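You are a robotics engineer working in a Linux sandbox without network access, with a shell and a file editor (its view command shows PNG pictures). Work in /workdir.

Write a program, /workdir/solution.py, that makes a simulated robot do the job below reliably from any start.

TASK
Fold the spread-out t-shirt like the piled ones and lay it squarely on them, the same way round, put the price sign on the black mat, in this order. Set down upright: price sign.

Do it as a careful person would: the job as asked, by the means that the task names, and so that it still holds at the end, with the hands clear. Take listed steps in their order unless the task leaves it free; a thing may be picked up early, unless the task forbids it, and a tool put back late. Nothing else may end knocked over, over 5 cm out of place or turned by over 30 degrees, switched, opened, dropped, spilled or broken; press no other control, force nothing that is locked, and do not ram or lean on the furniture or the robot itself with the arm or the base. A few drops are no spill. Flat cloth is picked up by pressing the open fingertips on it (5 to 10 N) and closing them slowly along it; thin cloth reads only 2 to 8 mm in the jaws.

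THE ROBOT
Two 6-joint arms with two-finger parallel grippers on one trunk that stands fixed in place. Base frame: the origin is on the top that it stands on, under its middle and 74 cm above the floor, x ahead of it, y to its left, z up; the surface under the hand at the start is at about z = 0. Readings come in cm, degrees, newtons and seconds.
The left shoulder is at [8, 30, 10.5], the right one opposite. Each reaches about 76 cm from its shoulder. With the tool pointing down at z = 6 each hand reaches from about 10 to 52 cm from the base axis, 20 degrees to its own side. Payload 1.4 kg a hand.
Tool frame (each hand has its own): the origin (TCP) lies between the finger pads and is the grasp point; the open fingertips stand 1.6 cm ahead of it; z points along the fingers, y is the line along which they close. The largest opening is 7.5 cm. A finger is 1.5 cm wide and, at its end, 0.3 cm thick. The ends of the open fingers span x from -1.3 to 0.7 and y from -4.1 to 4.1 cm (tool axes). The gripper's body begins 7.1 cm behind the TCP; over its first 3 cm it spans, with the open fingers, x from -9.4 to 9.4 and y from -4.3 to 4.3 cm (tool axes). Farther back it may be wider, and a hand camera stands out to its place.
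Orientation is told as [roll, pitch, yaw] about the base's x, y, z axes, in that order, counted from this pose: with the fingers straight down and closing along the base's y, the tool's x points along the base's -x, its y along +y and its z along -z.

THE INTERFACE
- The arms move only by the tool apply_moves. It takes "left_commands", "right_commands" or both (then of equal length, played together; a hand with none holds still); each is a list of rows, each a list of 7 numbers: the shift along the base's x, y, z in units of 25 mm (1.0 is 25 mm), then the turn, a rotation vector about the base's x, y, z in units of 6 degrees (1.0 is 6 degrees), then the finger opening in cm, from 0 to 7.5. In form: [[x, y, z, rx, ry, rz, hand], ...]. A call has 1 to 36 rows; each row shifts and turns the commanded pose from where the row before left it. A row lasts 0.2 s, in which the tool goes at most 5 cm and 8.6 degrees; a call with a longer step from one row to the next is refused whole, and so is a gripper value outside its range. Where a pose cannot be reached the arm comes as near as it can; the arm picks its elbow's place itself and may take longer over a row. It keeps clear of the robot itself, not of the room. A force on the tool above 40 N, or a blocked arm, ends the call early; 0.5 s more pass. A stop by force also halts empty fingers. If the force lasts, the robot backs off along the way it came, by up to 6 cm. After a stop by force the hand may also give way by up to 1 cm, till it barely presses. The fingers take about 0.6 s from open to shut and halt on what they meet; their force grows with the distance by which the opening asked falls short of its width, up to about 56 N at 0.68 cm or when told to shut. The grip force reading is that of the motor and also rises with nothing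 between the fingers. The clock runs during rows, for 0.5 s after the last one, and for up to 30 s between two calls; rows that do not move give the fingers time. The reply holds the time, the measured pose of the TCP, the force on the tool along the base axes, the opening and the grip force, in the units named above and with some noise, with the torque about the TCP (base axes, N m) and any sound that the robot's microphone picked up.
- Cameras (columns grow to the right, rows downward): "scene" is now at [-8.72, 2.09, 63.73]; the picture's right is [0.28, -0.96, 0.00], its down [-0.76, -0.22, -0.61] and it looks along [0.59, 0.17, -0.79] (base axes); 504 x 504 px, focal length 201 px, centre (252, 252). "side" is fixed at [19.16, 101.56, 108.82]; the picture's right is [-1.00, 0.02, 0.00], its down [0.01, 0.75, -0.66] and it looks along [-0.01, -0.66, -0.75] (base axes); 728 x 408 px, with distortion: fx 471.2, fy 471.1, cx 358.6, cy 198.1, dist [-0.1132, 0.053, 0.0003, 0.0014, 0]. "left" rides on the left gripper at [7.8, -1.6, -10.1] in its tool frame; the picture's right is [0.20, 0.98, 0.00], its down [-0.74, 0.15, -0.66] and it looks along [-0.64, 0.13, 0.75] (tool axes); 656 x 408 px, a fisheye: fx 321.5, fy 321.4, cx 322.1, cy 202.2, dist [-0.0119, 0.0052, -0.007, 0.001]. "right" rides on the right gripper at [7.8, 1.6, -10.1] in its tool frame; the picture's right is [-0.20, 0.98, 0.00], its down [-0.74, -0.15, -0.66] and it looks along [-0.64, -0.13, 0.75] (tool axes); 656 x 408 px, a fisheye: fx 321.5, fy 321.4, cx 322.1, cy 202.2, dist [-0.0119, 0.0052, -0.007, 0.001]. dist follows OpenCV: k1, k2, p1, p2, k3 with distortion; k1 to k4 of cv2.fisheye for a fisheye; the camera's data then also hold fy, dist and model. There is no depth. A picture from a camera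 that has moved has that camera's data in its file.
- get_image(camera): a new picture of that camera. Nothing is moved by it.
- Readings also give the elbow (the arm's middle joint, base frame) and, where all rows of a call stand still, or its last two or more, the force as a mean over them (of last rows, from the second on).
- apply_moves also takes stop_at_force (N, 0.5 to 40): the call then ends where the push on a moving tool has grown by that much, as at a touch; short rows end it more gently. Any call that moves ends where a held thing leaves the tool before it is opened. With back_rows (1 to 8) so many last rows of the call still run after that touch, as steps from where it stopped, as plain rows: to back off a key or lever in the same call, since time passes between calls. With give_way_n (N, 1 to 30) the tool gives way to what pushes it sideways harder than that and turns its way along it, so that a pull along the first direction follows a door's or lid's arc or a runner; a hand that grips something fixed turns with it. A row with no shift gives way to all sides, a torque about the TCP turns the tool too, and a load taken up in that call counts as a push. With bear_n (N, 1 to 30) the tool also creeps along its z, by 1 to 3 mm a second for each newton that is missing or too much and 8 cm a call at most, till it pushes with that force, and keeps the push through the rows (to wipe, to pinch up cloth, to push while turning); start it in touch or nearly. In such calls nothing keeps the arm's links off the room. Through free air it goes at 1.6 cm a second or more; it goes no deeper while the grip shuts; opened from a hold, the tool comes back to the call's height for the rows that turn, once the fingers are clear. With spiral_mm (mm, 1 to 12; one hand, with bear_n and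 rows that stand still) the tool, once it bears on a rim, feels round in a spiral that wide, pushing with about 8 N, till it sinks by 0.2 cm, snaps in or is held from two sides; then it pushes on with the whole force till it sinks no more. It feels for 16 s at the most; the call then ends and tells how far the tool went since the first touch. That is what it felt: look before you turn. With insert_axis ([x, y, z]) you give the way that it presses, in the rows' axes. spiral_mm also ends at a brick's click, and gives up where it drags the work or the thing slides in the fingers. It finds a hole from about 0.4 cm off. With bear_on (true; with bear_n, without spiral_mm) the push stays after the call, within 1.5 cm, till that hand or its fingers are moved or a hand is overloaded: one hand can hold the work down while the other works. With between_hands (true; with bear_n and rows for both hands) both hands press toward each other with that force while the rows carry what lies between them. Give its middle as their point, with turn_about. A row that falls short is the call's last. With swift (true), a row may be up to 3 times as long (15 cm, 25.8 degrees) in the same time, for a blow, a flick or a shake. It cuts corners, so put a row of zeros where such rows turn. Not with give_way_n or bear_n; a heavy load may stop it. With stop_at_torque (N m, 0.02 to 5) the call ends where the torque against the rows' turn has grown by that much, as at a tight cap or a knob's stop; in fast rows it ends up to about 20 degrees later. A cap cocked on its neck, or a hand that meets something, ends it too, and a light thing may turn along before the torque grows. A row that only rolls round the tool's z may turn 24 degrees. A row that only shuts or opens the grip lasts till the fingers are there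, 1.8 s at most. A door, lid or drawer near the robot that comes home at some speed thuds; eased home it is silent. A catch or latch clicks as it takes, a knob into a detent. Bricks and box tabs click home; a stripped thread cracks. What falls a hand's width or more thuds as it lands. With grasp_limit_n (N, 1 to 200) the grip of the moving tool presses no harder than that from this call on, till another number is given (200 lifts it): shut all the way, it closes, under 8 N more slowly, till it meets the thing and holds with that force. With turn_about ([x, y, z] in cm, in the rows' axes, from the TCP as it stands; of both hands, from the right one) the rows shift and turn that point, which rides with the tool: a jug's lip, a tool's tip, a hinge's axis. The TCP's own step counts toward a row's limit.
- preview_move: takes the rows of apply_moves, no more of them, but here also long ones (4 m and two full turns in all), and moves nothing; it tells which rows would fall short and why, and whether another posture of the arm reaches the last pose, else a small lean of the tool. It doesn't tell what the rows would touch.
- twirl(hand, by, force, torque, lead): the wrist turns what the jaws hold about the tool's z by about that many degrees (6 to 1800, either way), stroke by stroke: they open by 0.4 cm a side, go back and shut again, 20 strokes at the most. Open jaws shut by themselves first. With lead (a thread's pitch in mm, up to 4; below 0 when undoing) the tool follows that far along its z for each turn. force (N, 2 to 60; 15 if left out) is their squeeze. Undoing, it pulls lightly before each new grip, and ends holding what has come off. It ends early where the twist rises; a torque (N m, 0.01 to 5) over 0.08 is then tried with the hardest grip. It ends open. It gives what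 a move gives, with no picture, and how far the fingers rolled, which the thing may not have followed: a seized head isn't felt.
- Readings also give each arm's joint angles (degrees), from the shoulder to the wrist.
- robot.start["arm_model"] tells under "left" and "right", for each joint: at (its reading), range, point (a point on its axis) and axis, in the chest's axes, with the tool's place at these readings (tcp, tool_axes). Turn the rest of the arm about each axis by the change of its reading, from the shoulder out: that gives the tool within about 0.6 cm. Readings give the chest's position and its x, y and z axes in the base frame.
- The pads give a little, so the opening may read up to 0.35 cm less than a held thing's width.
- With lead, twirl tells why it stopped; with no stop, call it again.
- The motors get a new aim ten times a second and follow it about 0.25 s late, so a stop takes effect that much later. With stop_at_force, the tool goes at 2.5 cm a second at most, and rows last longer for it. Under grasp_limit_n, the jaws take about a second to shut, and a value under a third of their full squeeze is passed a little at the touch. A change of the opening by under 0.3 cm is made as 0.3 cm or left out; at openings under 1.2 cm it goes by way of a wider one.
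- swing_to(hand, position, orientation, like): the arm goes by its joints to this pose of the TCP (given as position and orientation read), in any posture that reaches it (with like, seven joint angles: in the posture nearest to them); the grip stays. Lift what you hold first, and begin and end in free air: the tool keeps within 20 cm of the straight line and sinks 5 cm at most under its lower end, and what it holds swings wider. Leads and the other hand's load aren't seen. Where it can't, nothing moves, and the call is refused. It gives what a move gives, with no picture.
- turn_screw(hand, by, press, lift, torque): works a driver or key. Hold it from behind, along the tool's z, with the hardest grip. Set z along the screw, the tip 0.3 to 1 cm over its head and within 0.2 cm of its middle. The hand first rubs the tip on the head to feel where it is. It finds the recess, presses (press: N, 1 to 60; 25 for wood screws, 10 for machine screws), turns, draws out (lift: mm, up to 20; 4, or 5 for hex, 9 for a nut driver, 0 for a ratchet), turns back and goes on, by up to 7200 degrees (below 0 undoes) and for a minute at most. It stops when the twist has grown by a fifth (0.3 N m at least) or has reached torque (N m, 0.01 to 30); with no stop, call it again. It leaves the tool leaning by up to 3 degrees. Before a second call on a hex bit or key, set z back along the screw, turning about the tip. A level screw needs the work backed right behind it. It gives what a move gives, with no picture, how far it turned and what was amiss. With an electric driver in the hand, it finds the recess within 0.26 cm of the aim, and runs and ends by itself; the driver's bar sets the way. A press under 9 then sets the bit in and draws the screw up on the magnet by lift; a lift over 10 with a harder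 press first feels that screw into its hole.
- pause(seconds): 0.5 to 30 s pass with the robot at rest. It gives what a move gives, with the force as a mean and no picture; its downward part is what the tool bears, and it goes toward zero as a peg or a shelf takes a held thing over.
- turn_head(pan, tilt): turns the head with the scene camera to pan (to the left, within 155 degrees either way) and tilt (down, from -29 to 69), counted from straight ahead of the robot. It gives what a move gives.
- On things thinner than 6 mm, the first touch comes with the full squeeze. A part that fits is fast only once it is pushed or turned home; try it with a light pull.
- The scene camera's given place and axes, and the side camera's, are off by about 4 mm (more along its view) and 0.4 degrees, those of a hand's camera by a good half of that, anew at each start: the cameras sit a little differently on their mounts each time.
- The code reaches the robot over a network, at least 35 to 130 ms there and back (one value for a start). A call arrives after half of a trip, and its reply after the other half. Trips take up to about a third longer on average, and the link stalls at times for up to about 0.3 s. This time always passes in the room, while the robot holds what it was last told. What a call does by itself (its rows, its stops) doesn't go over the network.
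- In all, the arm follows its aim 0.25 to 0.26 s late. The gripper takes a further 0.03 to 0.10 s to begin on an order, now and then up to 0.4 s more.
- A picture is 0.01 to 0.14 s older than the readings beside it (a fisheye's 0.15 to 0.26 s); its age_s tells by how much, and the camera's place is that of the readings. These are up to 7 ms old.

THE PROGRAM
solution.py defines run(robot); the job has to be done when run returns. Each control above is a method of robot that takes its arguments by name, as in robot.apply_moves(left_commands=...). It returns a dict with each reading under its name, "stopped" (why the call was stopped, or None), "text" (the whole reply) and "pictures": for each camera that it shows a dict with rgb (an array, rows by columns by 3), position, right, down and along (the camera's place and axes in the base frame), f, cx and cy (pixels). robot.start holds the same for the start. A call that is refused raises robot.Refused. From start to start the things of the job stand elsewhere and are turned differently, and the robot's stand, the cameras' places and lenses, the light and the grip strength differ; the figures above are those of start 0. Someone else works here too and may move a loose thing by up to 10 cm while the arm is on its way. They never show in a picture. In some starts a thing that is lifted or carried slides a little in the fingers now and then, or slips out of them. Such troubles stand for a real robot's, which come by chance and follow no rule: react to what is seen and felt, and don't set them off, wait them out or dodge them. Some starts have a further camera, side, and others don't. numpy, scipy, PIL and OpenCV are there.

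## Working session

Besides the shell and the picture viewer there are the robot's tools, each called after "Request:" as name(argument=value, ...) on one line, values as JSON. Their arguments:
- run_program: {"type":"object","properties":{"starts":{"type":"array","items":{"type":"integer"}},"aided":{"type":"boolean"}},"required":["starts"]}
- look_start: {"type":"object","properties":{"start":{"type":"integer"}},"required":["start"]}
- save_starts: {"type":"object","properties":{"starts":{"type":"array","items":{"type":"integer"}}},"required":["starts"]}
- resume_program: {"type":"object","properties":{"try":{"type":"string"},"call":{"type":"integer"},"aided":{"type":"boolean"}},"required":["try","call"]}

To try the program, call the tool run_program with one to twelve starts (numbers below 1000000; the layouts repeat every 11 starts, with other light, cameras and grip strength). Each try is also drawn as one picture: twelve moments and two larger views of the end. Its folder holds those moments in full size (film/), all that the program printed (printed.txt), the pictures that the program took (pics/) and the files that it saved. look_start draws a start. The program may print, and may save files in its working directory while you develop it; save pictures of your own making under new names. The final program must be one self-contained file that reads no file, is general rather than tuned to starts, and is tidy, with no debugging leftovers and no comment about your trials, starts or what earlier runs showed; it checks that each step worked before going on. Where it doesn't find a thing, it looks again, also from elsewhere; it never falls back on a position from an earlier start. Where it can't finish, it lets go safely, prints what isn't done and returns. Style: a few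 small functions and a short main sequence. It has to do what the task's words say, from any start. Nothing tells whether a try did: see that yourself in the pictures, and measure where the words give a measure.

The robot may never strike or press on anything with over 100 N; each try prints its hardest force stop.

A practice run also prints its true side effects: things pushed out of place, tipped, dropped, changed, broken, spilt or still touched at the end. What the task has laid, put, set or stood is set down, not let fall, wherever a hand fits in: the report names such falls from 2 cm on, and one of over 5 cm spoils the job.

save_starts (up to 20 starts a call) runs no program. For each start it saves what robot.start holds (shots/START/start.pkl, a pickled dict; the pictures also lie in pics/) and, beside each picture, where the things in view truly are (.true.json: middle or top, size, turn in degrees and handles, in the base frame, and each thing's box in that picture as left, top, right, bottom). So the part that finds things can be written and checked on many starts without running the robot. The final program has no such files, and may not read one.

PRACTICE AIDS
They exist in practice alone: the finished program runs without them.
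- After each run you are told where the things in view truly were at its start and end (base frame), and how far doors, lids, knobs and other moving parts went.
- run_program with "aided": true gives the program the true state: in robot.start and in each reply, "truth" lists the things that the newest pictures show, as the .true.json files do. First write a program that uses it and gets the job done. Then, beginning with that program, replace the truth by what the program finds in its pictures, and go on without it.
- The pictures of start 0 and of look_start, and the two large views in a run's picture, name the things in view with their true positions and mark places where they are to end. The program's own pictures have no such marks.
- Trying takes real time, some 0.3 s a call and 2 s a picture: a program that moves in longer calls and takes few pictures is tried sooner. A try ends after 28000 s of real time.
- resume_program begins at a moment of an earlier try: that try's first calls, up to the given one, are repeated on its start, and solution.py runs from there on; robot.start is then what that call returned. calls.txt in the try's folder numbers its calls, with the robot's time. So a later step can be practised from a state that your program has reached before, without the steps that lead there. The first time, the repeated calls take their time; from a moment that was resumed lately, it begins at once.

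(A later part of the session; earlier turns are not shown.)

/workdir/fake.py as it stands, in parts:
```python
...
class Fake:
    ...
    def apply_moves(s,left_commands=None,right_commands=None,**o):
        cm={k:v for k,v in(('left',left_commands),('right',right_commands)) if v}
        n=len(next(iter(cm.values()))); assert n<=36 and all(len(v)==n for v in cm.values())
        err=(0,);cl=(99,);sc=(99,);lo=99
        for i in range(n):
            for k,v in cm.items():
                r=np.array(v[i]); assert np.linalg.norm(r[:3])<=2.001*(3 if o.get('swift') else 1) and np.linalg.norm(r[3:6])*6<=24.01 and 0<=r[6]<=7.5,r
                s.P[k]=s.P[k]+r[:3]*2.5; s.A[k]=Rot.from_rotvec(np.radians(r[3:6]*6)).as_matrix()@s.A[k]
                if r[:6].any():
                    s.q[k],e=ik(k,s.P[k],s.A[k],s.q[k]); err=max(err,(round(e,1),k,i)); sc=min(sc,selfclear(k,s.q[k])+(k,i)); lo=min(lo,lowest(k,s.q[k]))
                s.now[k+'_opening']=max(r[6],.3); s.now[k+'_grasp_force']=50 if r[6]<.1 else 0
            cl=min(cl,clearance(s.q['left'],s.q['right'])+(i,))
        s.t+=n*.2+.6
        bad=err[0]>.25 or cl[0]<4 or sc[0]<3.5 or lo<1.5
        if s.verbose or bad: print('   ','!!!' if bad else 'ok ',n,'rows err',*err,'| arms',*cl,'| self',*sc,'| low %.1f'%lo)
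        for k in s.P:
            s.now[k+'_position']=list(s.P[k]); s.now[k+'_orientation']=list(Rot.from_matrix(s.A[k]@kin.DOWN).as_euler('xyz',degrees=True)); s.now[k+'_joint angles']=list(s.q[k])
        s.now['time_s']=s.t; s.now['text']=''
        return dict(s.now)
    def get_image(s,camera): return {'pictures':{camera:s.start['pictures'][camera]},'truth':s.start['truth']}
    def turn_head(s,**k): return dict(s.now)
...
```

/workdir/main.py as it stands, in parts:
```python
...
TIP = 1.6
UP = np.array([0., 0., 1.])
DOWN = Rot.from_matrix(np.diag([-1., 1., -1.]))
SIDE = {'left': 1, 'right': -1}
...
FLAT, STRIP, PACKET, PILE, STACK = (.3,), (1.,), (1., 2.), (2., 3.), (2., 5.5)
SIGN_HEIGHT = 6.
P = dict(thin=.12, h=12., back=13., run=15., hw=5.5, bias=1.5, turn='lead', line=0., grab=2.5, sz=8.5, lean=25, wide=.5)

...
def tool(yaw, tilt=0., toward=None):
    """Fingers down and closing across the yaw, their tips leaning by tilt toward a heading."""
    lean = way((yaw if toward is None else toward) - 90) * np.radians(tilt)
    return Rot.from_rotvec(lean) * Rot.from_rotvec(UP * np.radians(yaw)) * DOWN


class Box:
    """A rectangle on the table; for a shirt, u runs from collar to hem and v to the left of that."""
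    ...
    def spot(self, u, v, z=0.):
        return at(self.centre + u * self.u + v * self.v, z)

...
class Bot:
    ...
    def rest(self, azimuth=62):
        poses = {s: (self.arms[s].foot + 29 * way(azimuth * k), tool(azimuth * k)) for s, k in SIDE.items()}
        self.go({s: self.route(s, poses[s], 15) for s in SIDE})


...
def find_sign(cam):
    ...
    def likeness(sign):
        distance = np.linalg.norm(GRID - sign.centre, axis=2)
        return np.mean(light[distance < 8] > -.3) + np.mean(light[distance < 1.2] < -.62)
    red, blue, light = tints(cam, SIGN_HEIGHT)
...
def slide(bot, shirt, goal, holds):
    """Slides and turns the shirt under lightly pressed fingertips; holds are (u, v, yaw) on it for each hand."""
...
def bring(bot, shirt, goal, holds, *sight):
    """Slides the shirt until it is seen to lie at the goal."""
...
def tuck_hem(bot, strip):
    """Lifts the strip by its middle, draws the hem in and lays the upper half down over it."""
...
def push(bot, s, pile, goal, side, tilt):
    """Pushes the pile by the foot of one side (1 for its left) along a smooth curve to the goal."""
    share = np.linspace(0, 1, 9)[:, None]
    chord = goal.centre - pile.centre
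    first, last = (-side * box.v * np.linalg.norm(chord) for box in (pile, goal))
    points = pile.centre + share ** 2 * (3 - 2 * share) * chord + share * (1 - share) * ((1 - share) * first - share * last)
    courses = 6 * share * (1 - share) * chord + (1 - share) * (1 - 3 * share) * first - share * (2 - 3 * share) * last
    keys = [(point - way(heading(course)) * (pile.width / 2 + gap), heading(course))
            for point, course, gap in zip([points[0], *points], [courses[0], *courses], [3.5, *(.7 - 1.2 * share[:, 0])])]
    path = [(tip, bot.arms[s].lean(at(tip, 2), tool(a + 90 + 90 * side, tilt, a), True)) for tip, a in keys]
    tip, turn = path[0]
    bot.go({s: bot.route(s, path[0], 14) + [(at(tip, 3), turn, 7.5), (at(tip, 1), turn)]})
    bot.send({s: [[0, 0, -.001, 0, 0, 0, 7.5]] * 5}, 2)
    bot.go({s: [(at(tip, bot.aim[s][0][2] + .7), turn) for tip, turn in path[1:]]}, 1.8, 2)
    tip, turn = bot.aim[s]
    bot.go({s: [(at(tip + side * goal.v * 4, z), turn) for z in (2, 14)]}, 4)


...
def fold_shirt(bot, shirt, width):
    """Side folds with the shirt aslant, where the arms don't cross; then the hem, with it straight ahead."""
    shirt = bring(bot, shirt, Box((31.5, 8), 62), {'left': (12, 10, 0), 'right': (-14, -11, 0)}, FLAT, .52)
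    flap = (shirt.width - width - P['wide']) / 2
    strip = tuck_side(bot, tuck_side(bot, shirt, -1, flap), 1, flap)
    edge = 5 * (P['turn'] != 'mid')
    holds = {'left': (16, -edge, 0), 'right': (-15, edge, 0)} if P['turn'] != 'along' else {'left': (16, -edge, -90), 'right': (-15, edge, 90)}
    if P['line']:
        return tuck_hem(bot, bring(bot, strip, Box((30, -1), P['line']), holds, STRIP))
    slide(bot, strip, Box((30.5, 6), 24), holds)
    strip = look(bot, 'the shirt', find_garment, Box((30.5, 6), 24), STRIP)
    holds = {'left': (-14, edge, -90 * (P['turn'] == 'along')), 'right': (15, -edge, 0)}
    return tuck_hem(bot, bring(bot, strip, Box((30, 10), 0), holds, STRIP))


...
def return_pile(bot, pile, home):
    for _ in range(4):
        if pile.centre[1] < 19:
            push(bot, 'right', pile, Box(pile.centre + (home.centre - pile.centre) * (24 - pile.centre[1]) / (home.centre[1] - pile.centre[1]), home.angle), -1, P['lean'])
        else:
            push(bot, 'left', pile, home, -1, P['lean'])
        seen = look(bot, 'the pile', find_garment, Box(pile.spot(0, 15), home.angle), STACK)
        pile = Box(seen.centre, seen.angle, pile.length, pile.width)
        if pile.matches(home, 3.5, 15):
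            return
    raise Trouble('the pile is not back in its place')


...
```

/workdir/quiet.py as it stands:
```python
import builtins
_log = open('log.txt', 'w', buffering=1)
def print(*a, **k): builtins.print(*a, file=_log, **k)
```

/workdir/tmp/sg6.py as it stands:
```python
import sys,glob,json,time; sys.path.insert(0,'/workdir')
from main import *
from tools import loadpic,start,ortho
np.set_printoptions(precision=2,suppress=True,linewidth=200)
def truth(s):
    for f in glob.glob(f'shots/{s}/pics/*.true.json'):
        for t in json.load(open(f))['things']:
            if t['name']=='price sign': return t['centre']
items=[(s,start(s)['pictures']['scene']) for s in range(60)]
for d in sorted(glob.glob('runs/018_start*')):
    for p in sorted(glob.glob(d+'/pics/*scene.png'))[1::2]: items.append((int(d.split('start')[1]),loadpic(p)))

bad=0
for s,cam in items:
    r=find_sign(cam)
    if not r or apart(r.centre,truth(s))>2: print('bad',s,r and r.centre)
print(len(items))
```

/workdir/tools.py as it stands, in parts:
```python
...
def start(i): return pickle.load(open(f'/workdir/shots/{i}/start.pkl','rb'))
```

```bash
cd /workdir && sed -i 's/return np.mean(light\[distance < 8\] > -.3) + np.mean(light\[distance < 1.2\] < -.62)/return np.mean(light[distance < 8] > -.3) + np.mean((3 * (red + blue) - light)[distance < 1.2] > 1.15)/' main.py && python3 tmp/sg6.py
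cat > dev.py <<'EOF'


# ---- dev only
np.set_printoptions(precision=1, suppress=True, linewidth=250)
import sys as _sys
VARIANTS = None
FAKE = False


def _who():
    f, names = _sys._getframe(2), []
    while f:
        n = f.f_code.co_name
        if n not in ('send', 'go', 'run', '_run', 'do_job', '<dictcomp>', '<module>', 'carry', 'fold_shirt') and f.f_globals is globals():
            names.append(n)
        f = f.f_back
    return '<'.join(names[:3])


def _truth(r):
    for t in r.get('truth') or []:
        if 'corners' in t:
            print('    T shirt', t['corners'], t['top_z'], 'own', t['own_corners'], 'neck', t.get('neck'))
        elif 'fold' in t['name'] or 'sign' in t['name']:
            print('    T', t['name'][:6], t.get('centre'), t.get('yaw'), t.get('tilt'))


class Spy:
    def __init__(self, robot):
        self.r, self.start, self.Refused, self.n, self.pic = robot, robot.start, robot.Refused, 0, 0

    def apply_moves(self, **k):
        r = self.r.apply_moves(**k)
        self.n += 1
        line = f"#{self.n} {r['time_s']:.0f}s {_who()}"
        for s in SIDE:
            if s + '_commands' in k:
                turn = Rot.from_euler('xyz', r[s + '_orientation'], degrees=True) * DOWN
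                tip = np.array(r[s + '_position']) + turn.apply(UP) * TIP
                line += f" |{s[0]} {tip} t{np.degrees(np.arccos(-turn.apply(UP)[2])):.0f} F{np.round(r[s + '_wrist_force']).astype(int)} g{r[s + '_opening']:.2f}"
        if r['stopped'] or 'out of reach' in r['text']:
            line += ' STOP ' + str(r['stopped']) + ' ' + r['text'][:200].replace('\n', ' ')
        print(line)
        return r

    def get_image(self, camera):
        r = self.r.get_image(camera=camera)
        self.n += 1
        print(f'#{self.n} pic {camera}')
        if camera == 'scene':
            _truth(r)
        return r

    def __getattr__(self, name):
        def call(**k):
            r = getattr(self.r, name)(**k)
            self.n += 1
            print(f'#{self.n} {name}', r['text'][:120].replace('\n', ' ') if name == 'preview_move' else k)
            return r
        return call


Box.__repr__ = lambda b: f'<{b.centre[:2]} a={b.angle:.1f} {b.length:.1f}x{b.width:.1f}>'
_look, _run, _find_sign = look, run, find_sign


def look(bot, what, find, *args):
    if FAKE:
        bot.rest()
        found = fake_look(bot, what, find, *args)
    else:
        found = _look(bot, what, find, *args)
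    print('  SEEN', what, found)
    return found


def find_sign(cam):
    found = FAKE_SIGN[0] if FAKE else _find_sign(cam)
    print('  sign', found)
    return found


def run(robot):
    if VARIANTS:
        key = [201, 230, 250, 244, 246, 213, 209, 220, 227, 208, 223, 238]
        f = round(robot.start['pictures']['scene']['f'])
        P.update(VARIANTS[key.index(f) % len(VARIANTS)] if f in key else {})
    print(P)
    _run(Spy(robot))
EOF
cat > chk.py <<'EOF'
import sys, io, contextlib, numpy as np
import fake
src=open('main.py').read()+open('dev.py').read()
G={'__name__':'sol'}; exec(compile(src,'sol','exec'),G)
G['FAKE']=True; Box=G['Box']
i=int(sys.argv[1]); G['P'].update(eval(sys.argv[2]) if len(sys.argv)>2 else {})
R=fake.Fake(i,True); cam=R.start['pictures']['scene']
G['FAKE_SIGN']=[G['_find_sign'](cam)]
st={'w':32.6,'pile':Box((43.6,52.5),1,22.2,17.5)}
def fake_look(bot,what,find,*a):
    who=sys._getframe(2).f_code.co_name; loc=sys._getframe(2).f_locals
    if 'sign' in what: return G['FAKE_SIGN'][0]
    if find is G['find_shirt_and_pile']: return G['outline'](max(G['cloths'](cam,G['FLAT']),key=len),0,.52),st['pile']
    g=a[0]
    if who=='tuck_side': st['w']-=loc['flap']; return Box(g.spot(0,-loc['side']*loc['flap']/2),g.angle,43.8,st['w'])
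    if who=='tuck_hem': return Box(g.centre,g.angle,23,18)
    if what=='the shirt': return Box(g.centre,g.angle,43.8,st['w'])
    if who=='return_pile': return st['pile']
    if who=='fetch_pile': return Box(g.spot(1,0),g.angle,20.2,17.5)
    return st['pile']
G['fake_look']=fake_look
_push=G['push']
def push(bot,s,pile,goal,side,tilt): _push(bot,s,pile,goal,side,tilt); st['pile']=Box(goal.centre,goal.angle,22.2,17.5)
G['push']=push
_cs=G['carry_sign']
def cs(bot,s,sign,goal):
    R.thick=3.1; _cs(bot,s,sign,goal); R.thick=.3; G['FAKE_SIGN'][0]=Box(goal.centre,goal.angle,8,3.2)
G['carry_sign']=cs
G['find_mat']=lambda cam: Box((21,47),90,11.6,10)
buf=io.StringIO()
try:
    with contextlib.redirect_stdout(buf): G['run'](R)
finally:
    L=buf.getvalue().splitlines()
    for k,l in enumerate(L):
        if '!!!' in l: print(l[7:110],'<<',L[k+1][:60])
        elif len(sys.argv)>3 and l.startswith('#') and 'pic' not in l: print(l[:150])
    print(L[-1][:100], 'time %.0f'%R.t)
EOF
python3 - <<'EOF'
s=open('/workdir/fake.py').read()
s=s.replace("s.now[k+'_opening']=max(r[6],.3)","s.now[k+'_opening']=max(r[6],s.thick)")
s=s.replace("s.t=0;","s.t=0; s.thick=.3;")
s=s.replace("s.now['text']=''","s.now['text']=''; s.now['stopped']=None")
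s+="    def preview_move(s,**k): return {'text':''}\n"
s=s.replace("s.start['pictures'][camera]},'truth':s.start['truth']}","s.start['pictures'][camera]}}")
open('/workdir/fake.py','w').write(s)
EOF
time python3 chk.py 0 "{}" v 2>&1 | cut -c1-175
```

```text
bad 8 [19.64 40.98  0.  ]
127
sol:593: RuntimeWarning: invalid value encountered in arccos
#1 3s rest<look |l [19.6 55.6 15. ] t3 F[ 0 -1  0] g7.50 |r [ 19.6 -55.6  15. ] t3 F[1 0 0] g7.50
#2 4s rest<look<move_sign |l [19.6 55.6 15. ] t3 F[ 0 -1  0] g7.50 |r [ 19.6 -55.6  15. ] t3 F[1 0 0] g7.50
#3 preview_move 
#4 9s carry_sign<move_sign |r [ 16.5 -16.5  11. ] t0 F[1 0 0] g7.50
#6 preview_move 
#7 11s carry_sign<move_sign |r [ 16.5 -16.5   2.5] t0 F[1 0 0] g7.50
#8 12s carry_sign<move_sign |r [ 16.5 -16.5   2.5] t0 F[1 0 0] g3.10
#9 17s carry_sign<move_sign |r [ 27.  -33.    4.5] t0 F[1 0 0] g3.10
#10 18s carry_sign<move_sign |r [ 27. -33.   3.] t0 F[1 0 0] g3.10
#11 19s carry_sign<move_sign |r [ 27. -33.   3.] t0 F[1 0 0] g3.10
#12 21s carry_sign<move_sign |r [ 27. -33.  13.] t0 F[1 0 0] g7.50
#14 24s rest<look |l [19.6 55.6 15. ] t3 F[ 0 -1  0] g7.50 |r [ 19.6 -55.6  16. ] t3 F[1 0 0] g7.50
#15 28s slide<bring |l [46.5 24.1  1. ] t0 F[ 0 -1  0] g6.00 |r [23.8 -0.5  2. ] tnan F[1 0 0] g6.00
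#16 30s slide<bring |l [46.5 24.1  1. ] t0 F[ 0 -1  0] g6.00 |r [23.8 -0.5  2. ] tnan F[1 0 0] g6.00
#17 32s slide<bring |l [27.5 23.1  1. ] t0 F[ 0 -1  0] g6.00 |r [35.6 -9.3  2. ] t0 F[1 0 0] g6.00
#18 33s slide<bring |l [27.5 23.1 10. ] t0 F[ 0 -1  0] g6.00 |r [35.6 -9.3 10. ] t0 F[1 0 0] g6.00
#19 38s rest<look<bring |l [19.6 55.6 16. ] t3 F[ 0 -1  0] g6.00 |r [ 19.6 -55.6  16. ] t3 F[1 0 0] g6.00
#20 41s pinch<tuck_side |l [48.3 20.5 13. ] t6 F[ 0 -1  0] g6.00 |r [ 30.6 -12.   13. ] t0 F[1 0 0] g6.00
#21 43s pinch<tuck_side |l [48.3 20.5  4.5] t0 F[ 0 -1  0] g4.50 |r [ 30.6 -12.    4.5] t0 F[1 0 0] g4.50
#22 44s pinch<tuck_side |l [48.3 20.5  0.8] tnan F[ 0 -1  0] g4.50 |r [ 30.6 -12.    0.8] t0 F[1 0 0] g4.50
#23 47s pinch<tuck_side |l [48.3 20.5  0.8] tnan F[ 0 -1  0] g0.30 |r [ 30.6 -12.    0.8] t0 F[1 0 0] g0.30
#24 49s tuck_side |l [36.6 27.2 18.5] t8 F[ 0 -1  0] g0.30 |r [18.5 -6.  18.5] t11 F[1 0 0] g0.30
#25 52s tuck_side |l [49.6 20.2  2.5] t0 F[ 0 -1  0] g0.30 |r [ 31.5 -13.    2.5] t0 F[1 0 0] g0.30
#26 54s let_go<tuck_side |l [50.9 19.5 10.5] t6 F[ 0 -1  0] g2.50 |r [ 32.8 -13.7  10.5] t0 F[1 0 0] g2.50
#27 58s rest<look<tuck_side |l [19.6 55.6 16. ] t3 F[ 0 -1  0] g2.50 |r [ 19.6 -55.6  16. ] t3 F[1 0 0] g2.50
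#28 62s pinch<tuck_side |l [32.4 28.9 13. ] t0 F[ 0 -1  0] g2.50 |r [15.4 -3.9 13. ] t0 F[1 0 0] g2.50
#29 63s pinch<tuck_side |l [32.4 28.9  4.5] t0 F[ 0 -1  0] g4.50 |r [15.4 -3.9  4.5] t0 F[1 0 0] g4.50
#30 64s pinch<tuck_side |l [32.4 28.9  0.8] t0 F[ 0 -1  0] g4.50 |r [15.4 -3.9  0.8] t0 F[1 0 0] g4.50
#31 68s pinch<tuck_side |l [32.4 28.9  0.8] t0 F[ 0 -1  0] g0.30 |r [15.4 -3.9  0.8] t0 F[1 0 0] g0.30
#32 70s tuck_side |l [44.5 22.9 18.5] t22 F[ 0 -1  0] g0.30 |r [ 27.1 -10.6  18.5] t23 F[1 0 0] g0.30
#33 73s tuck_side |l [32.4 29.4  2.5] t15 F[ 0 -1  0] g0.30 |r [15.  -4.2  2.5] t15 F[1 0 0] g0.30
#34 75s let_go<tuck_side |l [31.1 30.1 10.5] t15 F[ 0 -1  0] g2.50 |r [13.7 -3.5 10.5] t15 F[1 0 0] g2.50
#35 79s rest<look<tuck_side |l [19.6 55.6 16. ] t3 F[ 0 -1  0] g2.50 |r [ 19.6 -55.6  16. ] t3 F[1 0 0] g2.50
#36 83s slide |l [43.4 19.8  2. ] t0 F[ 0 -1  0] g6.00 |r [20.  -2.9  2. ] t0 F[1 0 0] g6.00
#37 85s slide |l [43.4 19.8  2. ] t0 F[ 0 -1  0] g6.00 |r [20.  -2.9  2. ] t0 F[1 0 0] g6.00
 8 rows err 0.0 right 7 | arms 1.1 upper motor 7 | self 3.6 cam mastfoot right 7 | low 10.7 << #38 87s slide |l [47.2  7.9  2. ] t0 F[ 0 -1  0] g6.00 |r [1
#38 87s slide |l [47.2  7.9  2. ] t0 F[ 0 -1  0] g6.00 |r [14.8  4.5  2. ] t0 F[1 0 0] g6.00
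 3 rows err 0.0 right 2 | arms 1.1 upper motor 0 | self 5.6 cam mastfoot right 0 | low 13.0 << #39 88s slide |l [47.2  7.9 10. ] t8 F[ 0 -1  0] g6.00 |r [1
#39 88s slide |l [47.2  7.9 10. ] t8 F[ 0 -1  0] g6.00 |r [14.8  4.5 10. ] t0 F[1 0 0] g6.00
 19 rows err 0.0 right 18 | arms 1.1 elbow motor 0 | self 8.2 cam mast right 0 | low 19.6 << #40 93s rest<look |l [19.6 55.6 16. ] t3 F[ 0 -1  0] g6.00 |
#40 93s rest<look |l [19.6 55.6 16. ] t3 F[ 0 -1  0] g6.00 |r [ 19.6 -55.6  16. ] t3 F[1 0 0] g6.00
#41 98s slide<bring |l [15.7  4.9  2. ] t0 F[ 0 -1  0] g6.00 |r [46.2  7.5  2. ] t21 F[1 0 0] g6.00
#42 99s slide<bring |l [15.7  4.9  2. ] t0 F[ 0 -1  0] g6.00 |r [46.2  7.5  2. ] t21 F[1 0 0] g6.00
#43 101s slide<bring |l [16.3 15.7  2. ] tnan F[ 0 -1  0] g6.00 |r [44.7  4.2  2. ] t12 F[1 0 0] g6.00
#44 102s slide<bring |l [16.3 15.7 10. ] tnan F[ 0 -1  0] g6.00 |r [44.7  4.2 10. ] t19 F[1 0 0] g6.00
#45 107s rest<look<bring |l [19.6 55.6 16. ] t3 F[ 0 -1  0] g6.00 |r [ 19.6 -55.6  16. ] t3 F[1 0 0] g6.00
#46 112s pinch<pinch_across<tuck_hem |l [31.5 17.1 13. ] t32 F[ 0 -1  0] g6.00 |r [31.5  2.9 13. ] t18 F[1 0 0] g6.00
#47 113s pinch<pinch_across<tuck_hem |l [31.5 17.1  4.5] t32 F[ 0 -1  0] g5.50 |r [31.5  2.9  4.5] t18 F[1 0 0] g5.50
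#48 114s pinch<pinch_across<tuck_hem |l [31.5 17.1  0.8] t32 F[ 0 -1  0] g5.50 |r [31.5  2.9  0.8] t18 F[1 0 0] g5.50
#49 118s pinch<pinch_across<tuck_hem |l [31.5 17.1  0.8] t32 F[ 0 -1  0] g0.30 |r [31.5  2.9  0.8] t18 F[1 0 0] g0.30
#50 120s tuck_hem |l [18.5 17.7 13. ] t32 F[ 0 -1  0] g0.30 |r [18.5  2.3 13. ] t18 F[1 0 0] g0.30
#51 122s tuck_hem |l [33.5 17.7  4. ] t32 F[ 0 -1  0] g0.30 |r [33.5  2.3  4. ] t18 F[1 0 0] g0.30
#52 124s let_go<tuck_hem |l [35.  17.7 12. ] t32 F[ 0 -1  0] g2.50 |r [35.   2.3 12. ] t18 F[1 0 0] g2.50
#53 129s rest<look<tuck_hem |l [19.6 55.6 16. ] t3 F[ 0 -1  0] g2.50 |r [ 19.6 -55.6  16. ] t3 F[1 0 0] g2.50
#54 130s rest<look |l [19.6 55.6 16. ] t3 F[ 0 -1  0] g2.50 |r [ 19.6 -55.6  16. ] t3 F[1 0 0] g2.50
#55 133s push<fetch_pile |l [43.4 64.7  2. ] t15 F[ 0 -1  0] g7.50
#56 135s push<fetch_pile |l [43.4 64.7  2. ] t15 F[ 0 -1  0] g7.50
#57 142s push<fetch_pile |l [45.1 18.3  2.7] t0 F[ 0 -1  0] g7.50
#58 144s push<fetch_pile |l [45.1 22.3 15. ] t4 F[ 0 -1  0] g7.50
#59 147s rest<look<fetch_pile |l [19.6 55.6 16. ] t3 F[ 0 -1  0] g7.50 |r [ 19.6 -55.6  16. ] t3 F[1 0 0] g2.50
#60 151s pinch<pinch_across<stack |l [29.  17.1 13. ] t32 F[ 0 -1  0] g7.50 |r [29.   2.9 13. ] t18 F[1 0 0] g2.50
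#61 153s pinch<pinch_across<stack |l [29.  17.1  6. ] t32 F[ 0 -1  0] g4.50 |r [29.   2.9  6. ] t18 F[1 0 0] g4.50
#62 154s pinch<pinch_across<stack |l [29.  17.1  2.3] t32 F[ 0 -1  0] g4.50 |r [29.   2.9  2.3] t18 F[1 0 0] g4.50
#63 157s pinch<pinch_across<stack |l [29.  17.1  2.3] t32 F[ 0 -1  0] g0.30 |r [29.   2.9  2.3] t18 F[1 0 0] g0.30
#64 161s stack |l [54.4 17.7  7.5] t32 F[ 0 -1  0] g0.30 |r [54.4  2.3  7.5] t31 F[1 0 0] g0.30
#65 163s let_go<stack |l [55.9 17.7 15.5] t37 F[ 0 -1  0] g2.50 |r [55.9  2.3 15.5] t41 F[1 0 0] g2.50
#66 168s rest<look<stack |l [19.6 55.6 16. ] t3 F[ 0 -1  0] g2.50 |r [ 19.6 -55.6  16. ] t3 F[1 0 0] g2.50
#67 174s push<return_pile |r [45.1 -2.3  2. ] t25 F[1 0 0] g7.50
#68 176s push<return_pile |r [45.1 -2.3  2. ] t25 F[1 0 0] g7.50
#69 180s push<return_pile |r [44.7 15.8  2.7] t40 F[1 0 0] g7.50
#70 181s push<return_pile |r [44.8 11.8 15. ] t44 F[1 0 0] g7.50
#71 186s rest<look<return_pile |l [19.6 55.6 16. ] t3 F[ 0 -1  0] g2.50 |r [ 19.6 -55.6  16. ] t3 F[1 0 0] g7.50
 18 rows err 1.2 left 17 | arms 42.6 cam upper 13 | self 9.2 cam upper left 1 | low 6.3 << #72 191s push<return_pile |l [44.8 11.8  2. ] t24 F[ 0 -1  0
#72 191s push<return_pile |l [44.8 11.8  2. ] t24 F[ 0 -1  0] g7.50
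 5 rows err 1.2 left 4 | arms 43.6 cam upper 0 | self 18.1 motor upper left 0 | low 6.3 << #73 192s push<return_pile |l [44.8 11.8  2. ] t24 F[ 0 -1  0
#73 192s push<return_pile |l [44.8 11.8  2. ] t24 F[ 0 -1  0] g7.50
 26 rows err 0.8 left 0 | arms 44.5 cam upper 0 | self 17.8 motor upper left 1 | low 6.5 << #74 198s push<return_pile |l [43.7 44.3  2.7] t25 F[ 0 -1  0
#74 198s push<return_pile |l [43.7 44.3  2.7] t25 F[ 0 -1  0] g7.50
#75 200s push<return_pile |l [43.8 40.3 15. ] t25 F[ 0 -1  0] g7.50
#76 202s rest<look<return_pile |l [19.6 55.6 16. ] t3 F[ 0 -1  0] g7.50 |r [ 19.6 -55.6  16. ] t3 F[1 0 0] g7.50
#77 204s rest<look |l [19.6 55.6 16. ] t3 F[ 0 -1  0] g7.50 |r [ 19.6 -55.6  16. ] t3 F[1 0 0] g7.50
#78 205s rest<look<move_sign |l [19.6 55.6 16. ] t3 F[ 0 -1  0] g7.50 |r [ 19.6 -55.6  16. ] t3 F[1 0 0] g7.50
#79 preview_move 
#80 208s carry_sign<move_sign |r [ 27. -33.  12.] t0 F[1 0 0] g7.50
#82 preview_move 
#83 209s carry_sign<move_sign |r [ 27.  -33.    2.5] t0 F[1 0 0] g7.50
#84 211s carry_sign<move_sign |r [ 27.  -33.    2.5] t0 F[1 0 0] g3.10
#85 214s carry_sign<move_sign |r [26.   2.   4.5] t0 F[1 0 0] g3.10
#86 215s carry_sign<move_sign |r [26.  2.  3.] t0 F[1 0 0] g3.10
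#87 217s carry_sign<move_sign |r [26.  2.  3.] t0 F[1 0 0] g3.10
#88 219s carry_sign<move_sign |r [26.  2. 13.] t2 F[1 0 0] g7.50
#90 221s look_for_mat |l [24.  51.4 25. ] t22 F[ 0 -1  0] g7.50
#92 222s look_for_mat |l [21. 47. 15.] t0 F[ 0 -1  0] g7.50
#94 226s rest<look<move_sign |l [19.6 55.6 16. ] t3 F[ 0 -1  0] g7.50 |r [ 19.6 -55.6  16. ] t3 F[1 0 0] g7.50
#95 preview_move 
#96 230s carry_sign<move_sign |l [26.  2. 12.] t0 F[ 0 -1  0] g7.50
#98 preview_move 
#99 231s carry_sign<move_sign |l [26.   2.   2.5] t0 F[ 0 -1  0] g7.50
#100 233s carry_sign<move_sign |l [26.   2.   2.5] t0 F[ 0 -1  0] g3.10
#101 238s carry_sign<move_sign |l [21.  47.   4.5] tnan F[ 0 -1  0] g3.10
#102 239s carry_sign<move_sign |l [21. 47.  3.] tnan F[ 0 -1  0] g3.10
#103 240s carry_sign<move_sign |l [21. 47.  3.] tnan F[ 0 -1  0] g3.10
#104 242s carry_sign<move_sign |l [21. 47. 13.] t0 F[ 0 -1  0] g7.50
#106 244s rest |l [19.6 55.6 16. ] t3 F[ 0 -1  0] g7.50 |r [ 19.6 -55.6  16. ] t3 F[1 0 0] g7.50
#106 244s rest |l [19.6 55.6 16. ] t3 F[ 0 -1  0] g7.50 |r [ 19.6 -55.6  16. ] t3 F[1 0 0] g7.50 time 244
real	0m15.705s
user	0m15.768s
sys	0m0.093s
```

```bash
cd /workdir && sed -i 's/np.degrees(np.arccos(-turn.apply(UP)\[2\]))/np.degrees(np.arccos(min(1, -turn.apply(UP)[2])))/' dev.py && python3 - <<'EOF'
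s=open('main.py').read()
s=s.replace("Box((30.5, 6), 24)","Box((30.5, 6), P['half'])").replace("wide=.5)","wide=.5, half=29, meet=27)").replace("(24 - pile.centre[1])","(P['meet'] - pile.centre[1])").replace("pile.centre[1] < 19","pile.centre[1] < P['meet'] - 5")
open('main.py','w').write(s)
EOF
for v in "{}" "dict(turn='mid')" "dict(turn='along')" "dict(line=22)"; do echo "== $v"; python3 chk.py 0 "$v" 2>&1 | cut -c1-175; done
```

```text
== {}
 8 rows err 0.0 right 7 | arms 3.1 upper motor 7 | self 3.9 cam mastfoot right 7 | low 10.7 << #38 87s slide |l [46.9  9.4  2. ] t0 F[ 0 -1  0] g6.00 |r [1
 3 rows err 0.0 right 2 | arms 2.6 elbow motor 2 | self 5.9 cam mastfoot right 0 | low 13.4 << #39 88s slide |l [46.9  9.4 10. ] t7 F[ 0 -1  0] g6.00 |r [1
 19 rows err 0.0 right 18 | arms 2.7 elbow motor 0 | self 8.5 cam upper right 16 | low 19.9 << #40 93s rest<look |l [19.6 55.6 16. ] t3 F[ 0 -1  0] g6.00 |
 22 rows err 0.0 right 21 | arms 2.7 motor fore 18 | self 4.6 cam mastfoot left 21 | low 6.0 << #41 98s slide<bring |l [15.8  3.6  2. ] t0 F[ 0 -1  0] g6.00
 18 rows err 0.4 left 17 | arms 44.7 cam upper 13 | self 9.1 cam upper left 1 | low 6.0 << #72 190s push<return_pile |l [44.7 14.8  2. ] t25 F[ 0 -1  0
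 5 rows err 0.4 left 4 | arms 45.6 cam upper 0 | self 18.1 motor upper left 0 | low 6.0 << #73 192s push<return_pile |l [44.7 14.8  2. ] t25 F[ 0 -1  0
#106 242s rest |l [19.6 55.6 16. ] t3 F[ 0 -1  0] g7.50 |r [ 19.6 -55.6  16. ] t3 F[1 0 0] g7.50 time 242
== dict(turn='mid')
 23 rows err 0.0 right 22 | arms -3.7 motor fore 19 | self 7.2 cam mastfoot left 22 | low 5.3 << #41 97s slide<bring |l [18.3 -0.8  2. ] t0 F[ 0 -1  0] g6.00
 4 rows err 0 | arms 0.3 motor elbow 0 | self 99 | low 99.0 << #42 99s slide<bring |l [18.3 -0.8  2. ] t0 F[ 0 -1  0] g6.00
 8 rows err 0.0 right 7 | arms 0.6 motor elbow 0 | self 4.9 cam mastfoot left 3 | low 5.5 << #43 101s slide<bring |l [16.  10.7  2. ] t0 F[ 0 -1  0] g6.0
 18 rows err 0.4 left 17 | arms 44.7 cam upper 13 | self 9.1 cam upper left 1 | low 6.0 << #72 190s push<return_pile |l [44.7 14.8  2. ] t25 F[ 0 -1  0
 5 rows err 0.4 left 4 | arms 45.6 cam upper 0 | self 18.1 motor upper left 0 | low 6.0 << #73 192s push<return_pile |l [44.7 14.8  2. ] t25 F[ 0 -1  0
#106 242s rest |l [19.6 55.6 16. ] t3 F[ 0 -1  0] g7.50 |r [ 19.6 -55.6  16. ] t3 F[1 0 0] g7.50 time 242
== dict(turn='along')
 8 rows err 0.0 right 7 | arms 1.8 upper motor 7 | self 5.6 body mastfoot right 3 | low 10.7 << #38 89s slide |l [46.9  9.4  2. ] t0 F[ 0 -1  0] g6.00 |r [1
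 3 rows err 0.0 right 2 | arms 2.2 upper motor 0 | self 7.8 fing mastfoot right 0 | low 13.0 << #39 91s slide |l [46.9  9.4 10. ] t8 F[ 0 -1  0] g6.00 |r [1
 26 rows err 0.0 right 25 | arms 3.2 elbow motor 0 | self 8.5 cam upper right 22 | low 19.4 << #40 96s rest<look |l [19.6 55.6 16. ] t3 F[ 0 -1  0] g6.00 |
 22 rows err 0.0 right 21 | arms -0.8 motor elbow 20 | self 8.4 cam upper left 3 | low 6.0 << #41 101s slide<bring |l [15.8  3.6  2. ] t0 F[ 0 -1  0] g6.0
 4 rows err 0 | arms -0.1 motor elbow 0 | self 99 | low 99.0 << #42 103s slide<bring |l [15.8  3.6  2. ] t0 F[ 0 -1  0] g6.0
 8 rows err 0.0 right 7 | arms 1.4 motor elbow 0 | self 5.3 cam upper left 6 | low 6.2 << #43 105s slide<bring |l [16.3 15.7  2. ] t0 F[ 0 -1  0] g6.0
 18 rows err 0.4 left 17 | arms 44.7 cam upper 13 | self 9.1 cam upper left 1 | low 6.0 << #72 195s push<return_pile |l [44.7 14.8  2. ] t25 F[ 0 -1  0
 5 rows err 0.4 left 4 | arms 45.6 cam upper 0 | self 18.1 motor upper left 0 | low 6.0 << #73 196s push<return_pile |l [44.7 14.8  2. ] t25 F[ 0 -1  0
#106 247s rest |l [19.6 55.6 16. ] t3 F[ 0 -1  0] g7.50 |r [ 19.6 -55.6  16. ] t3 F[1 0 0] g7.50 time 247
== dict(line=22)
 8 rows err 0.0 right 7 | arms 3.4 elbow motor 7 | self 3.6 cam mastfoot right 7 | low 9.4 << #38 87s slide<bring |l [46.8 -0.5  2. ] t8 F[ 0 -1  0] g6.00
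 3 rows err 0.0 right 2 | arms 3.2 elbow motor 1 | self 5.6 cam mast right 0 | low 11.5 << #39 88s slide<bring |l [46.8 -0.5 10. ] t16 F[ 0 -1  0] g6.0
 18 rows err 0.0 right 17 | arms 3.7 elbow motor 0 | self 7.9 cam mast right 0 | low 18.3 << #40 92s rest<look<bring |l [19.6 55.6 16. ] t3 F[ 0 -1  0] g
 34 rows err 4.4 left 33 | arms 47.7 cam upper 33 | self 16.5 cam upper left 5 | low 8.9 << #52 128s push<fetch_pile |l [40.9 12.3  2.7] t0 F[ 0 -1  0] 
 6 rows err 3.7 left 0 | arms 48.4 cam upper 0 | self 17.4 motor upper left 5 | low 10.8 << #53 130s push<fetch_pile |l [39.4 16.  15. ] t0 F[ 0 -1  0] 
 13 rows err 2.9 left 0 | arms 50.1 cam upper 0 | self 8.8 cam upper right 1 | low 24.0 << #54 133s rest<look<fetch_pile |l [19.6 55.6 16. ] t3 F[ 0 -1
 18 rows err 0.5 left 17 | arms 44.2 cam upper 13 | self 9.1 cam upper left 1 | low 6.0 << #67 179s push<return_pile |l [44.  14.8  2. ] t25 F[ 0 -1  0
 5 rows err 0.5 left 4 | arms 45.1 cam upper 0 | self 18.2 motor upper left 0 | low 6.0 << #68 180s push<return_pile |l [44.  14.8  2. ] t25 F[ 0 -1  0
#101 231s rest |l [19.6 55.6 16. ] t3 F[ 0 -1  0] g7.50 |r [ 19.6 -55.6  16. ] t3 F[1 0 0] g7.50 time 231
```

View /workdir/start0/pics/000_side.png

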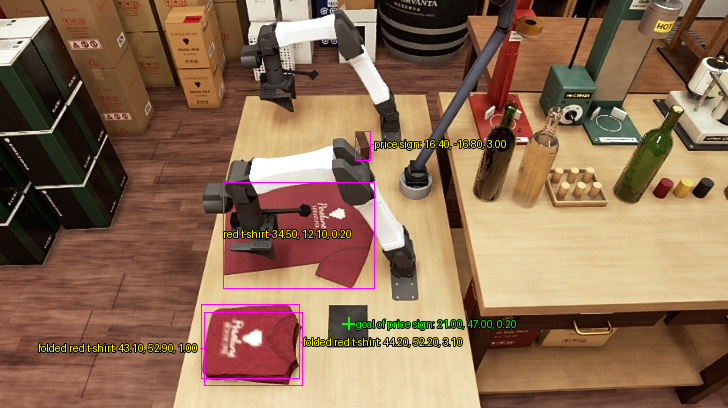

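```bash
cd /workdir && python3 - <<'EOF'
s=open('main.py').read()
def rep(a,b):
    global s
    assert s.count(a)>=1,a
    s=s.replace(a,b)
rep("tool(a + 90 + 90 * side, tilt, a)","tool(a + 90 + 90 * SIDE[s], tilt, a)")
a=s.index("    edge = 5 * (P['turn']"); b=s.index("    return tuck_hem(bot, bring(bot, strip, Box((30, 10), 0)")
s=s[:a]+'''    slide(bot, strip, Box((30.5, 6), P['half']), {'left': (16, -P['e1'], 0), 'right': (-15, P['e1'], 0)})
    strip = look(bot, 'the shirt', find_garment, Box((30.5, 6), P['half']), STRIP)
    holds = {'left': (-14, P['e2'], 0), 'right': (15, -P['e2'], 0)}
'''+s[b:]
rep("turn='lead', line=0., ","e1=2, e2=5, ")
rep("half=29, meet=27","half=24, meet=24")
open('main.py','w').write(s)
EOF
for v in "{}" "dict(e1=5,half=29)" "dict(e1=0,half=20)" "dict(e1=2,half=27,e2=6)"; do echo "== $v"; python3 chk.py 0 "$v" 2>&1 | cut -c1-175; done; for i in 1 3 4 5 8 10; do echo == $i;  python3 chk.py $i 2>&1 | cut -c1-175; done
```

```text
== {}
#106 248s rest |l [19.6 55.6 16. ] t3 F[ 0 -1  0] g7.50 |r [ 19.6 -55.6  16. ] t3 F[1 0 0] g7.50 time 248
== dict(e1=5,half=29)
 8 rows err 0.0 right 7 | arms 3.1 upper motor 7 | self 3.9 cam mastfoot right 7 | low 10.7 << #38 87s slide |l [46.9  9.4  2. ] t0 F[ 0 -1  0] g6.00 |r [1
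 3 rows err 0.0 right 2 | arms 2.6 elbow motor 2 | self 5.9 cam mastfoot right 0 | low 13.4 << #39 88s slide |l [46.9  9.4 10. ] t7 F[ 0 -1  0] g6.00 |r [1
 19 rows err 0.0 right 18 | arms 2.7 elbow motor 0 | self 8.5 cam upper right 16 | low 19.9 << #40 93s rest<look |l [19.6 55.6 16. ] t3 F[ 0 -1  0] g6.00 |
 22 rows err 0.0 right 21 | arms 2.7 motor fore 18 | self 4.6 cam mastfoot left 21 | low 6.0 << #41 98s slide<bring |l [15.8  3.6  2. ] t0 F[ 0 -1  0] g6.00
#106 248s rest |l [19.6 55.6 16. ] t3 F[ 0 -1  0] g7.50 |r [ 19.6 -55.6  16. ] t3 F[1 0 0] g7.50 time 248
== dict(e1=0,half=20)
#106 248s rest |l [19.6 55.6 16. ] t3 F[ 0 -1  0] g7.50 |r [ 19.6 -55.6  16. ] t3 F[1 0 0] g7.50 time 248
== dict(e1=2,half=27,e2=6)
#106 248s rest |l [19.6 55.6 16. ] t3 F[ 0 -1  0] g7.50 |r [ 19.6 -55.6  16. ] t3 F[1 0 0] g7.50 time 248
== 1
 25 rows err 0.0 right 24 | arms 29.9 upper motor 22 | self 1.9 motor mast right 24 | low 20.7 << #68 194s carry_sign<move_sign |r [  5.  -13.9  12. ] t0 F[-1
 5 rows err 0.0 right 4 | arms 28.9 upper motor 4 | self -0.6 motor mast right 4 | low 11.2 << #71 195s carry_sign<move_sign |r [  5.  -13.9   2.5] t0 F[-1
 25 rows err 0.0 right 24 | arms 26.5 upper cam 24 | self -0.2 motor mast right 0 | low 13.2 << #73 202s carry_sign<move_sign |r [26.   2.   4.5] t0 F[-1  0
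#94 232s rest |l [19.6 55.6 16. ] t3 F[0 0 0] g7.50 |r [ 19.6 -55.6  16. ] t3 F[-1  0  0] g7.50 time 232
== 3
 5 rows err 0.0 right 4 | arms 27.3 upper motor 4 | self 1.5 motor mast right 4 | low 11.2 << #71 195s carry_sign<move_sign |r [  1.6 -13.    2.5] t0 F[0 
 17 rows err 0.0 right 16 | arms 26.5 upper cam 16 | self 2.2 motor mast right 0 | low 13.2 << #73 200s carry_sign<move_sign |r [26.   2.   4.5] t0 F[0 0 0
#94 230s rest |l [19.6 55.6 16. ] t3 F[0 1 1] g7.50 |r [ 19.6 -55.6  16. ] t3 F[0 0 0] g7.50 time 230
== 4
#106 246s rest |l [19.6 55.6 16. ] t3 F[0 0 0] g7.50 |r [ 19.6 -55.6  16. ] t3 F[1 0 1] g7.50 time 246
== 5
 19 rows err 0.0 right 18 | arms 28.2 upper motor 17 | self 2.8 motor mast right 18 | low 20.7 << #68 194s carry_sign<move_sign |r [  1.5 -12.4  12. ] t0 F[0 
 5 rows err 0.0 right 4 | arms 26.5 upper motor 4 | self -0.1 motor mast right 4 | low 11.2 << #71 195s carry_sign<move_sign |r [  1.5 -12.4   2.5] t0 F[0 
 17 rows err 0.0 right 16 | arms 25.8 upper motor 2 | self 0.5 motor mast right 0 | low 13.2 << #73 201s carry_sign<move_sign |r [26.   2.   4.5] t0 F[0 1 0
#94 231s rest |l [19.6 55.6 16. ] t3 F[ 0 -1  0] g7.50 |r [ 19.6 -55.6  16. ] t3 F[0 1 0] g7.50 time 231
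== 8
 5 rows err 0.0 right 4 | arms 23.7 upper motor 4 | self 2.2 body mastfoot right 4 | low 11.2 << #7 11s carry_sign<move_sign |r [  9.  -10.3   2.5] t0 F[0 0 
#106 248s rest |l [19.6 55.6 16. ] t3 F[0 0 1] g7.50 |r [ 19.6 -55.6  16. ] t3 F[0 0 0] g7.50 time 248
== 10
 5 rows err 0.0 right 4 | arms 29.9 upper motor 4 | self 2.4 motor mast right 4 | low 11.2 << #71 194s carry_sign<move_sign |r [  0.8 -14.8   2.5] t0 F[0 
 15 rows err 0.0 right 14 | arms 26.5 upper cam 14 | self 3.0 motor mast right 0 | low 13.2 << #73 199s carry_sign<move_sign |r [26.   2.   4.5] t0 F[0 0 0
#94 229s rest |l [19.6 55.6 16. ] t3 F[0 0 1] g7.50 |r [ 19.6 -55.6  16. ] t3 F[0 0 0] g7.50 time 229
```

```bash
cd /workdir && cat > mk.sh <<'EOF'
#!/bin/bash
# usage: mk.sh "VARIANTS-expression"
cat quiet.py main.py dev.py > solution.py
echo "VARIANTS = ${1:-None}" >> solution.py
python3 -c "import ast;ast.parse(open('/workdir/solution.py').read())"
EOF
chmod +x mk.sh; ./mk.sh "[{}, dict(e1=0, half=20), dict(half=27, e2=6)]"
```

```text
(no output)
```

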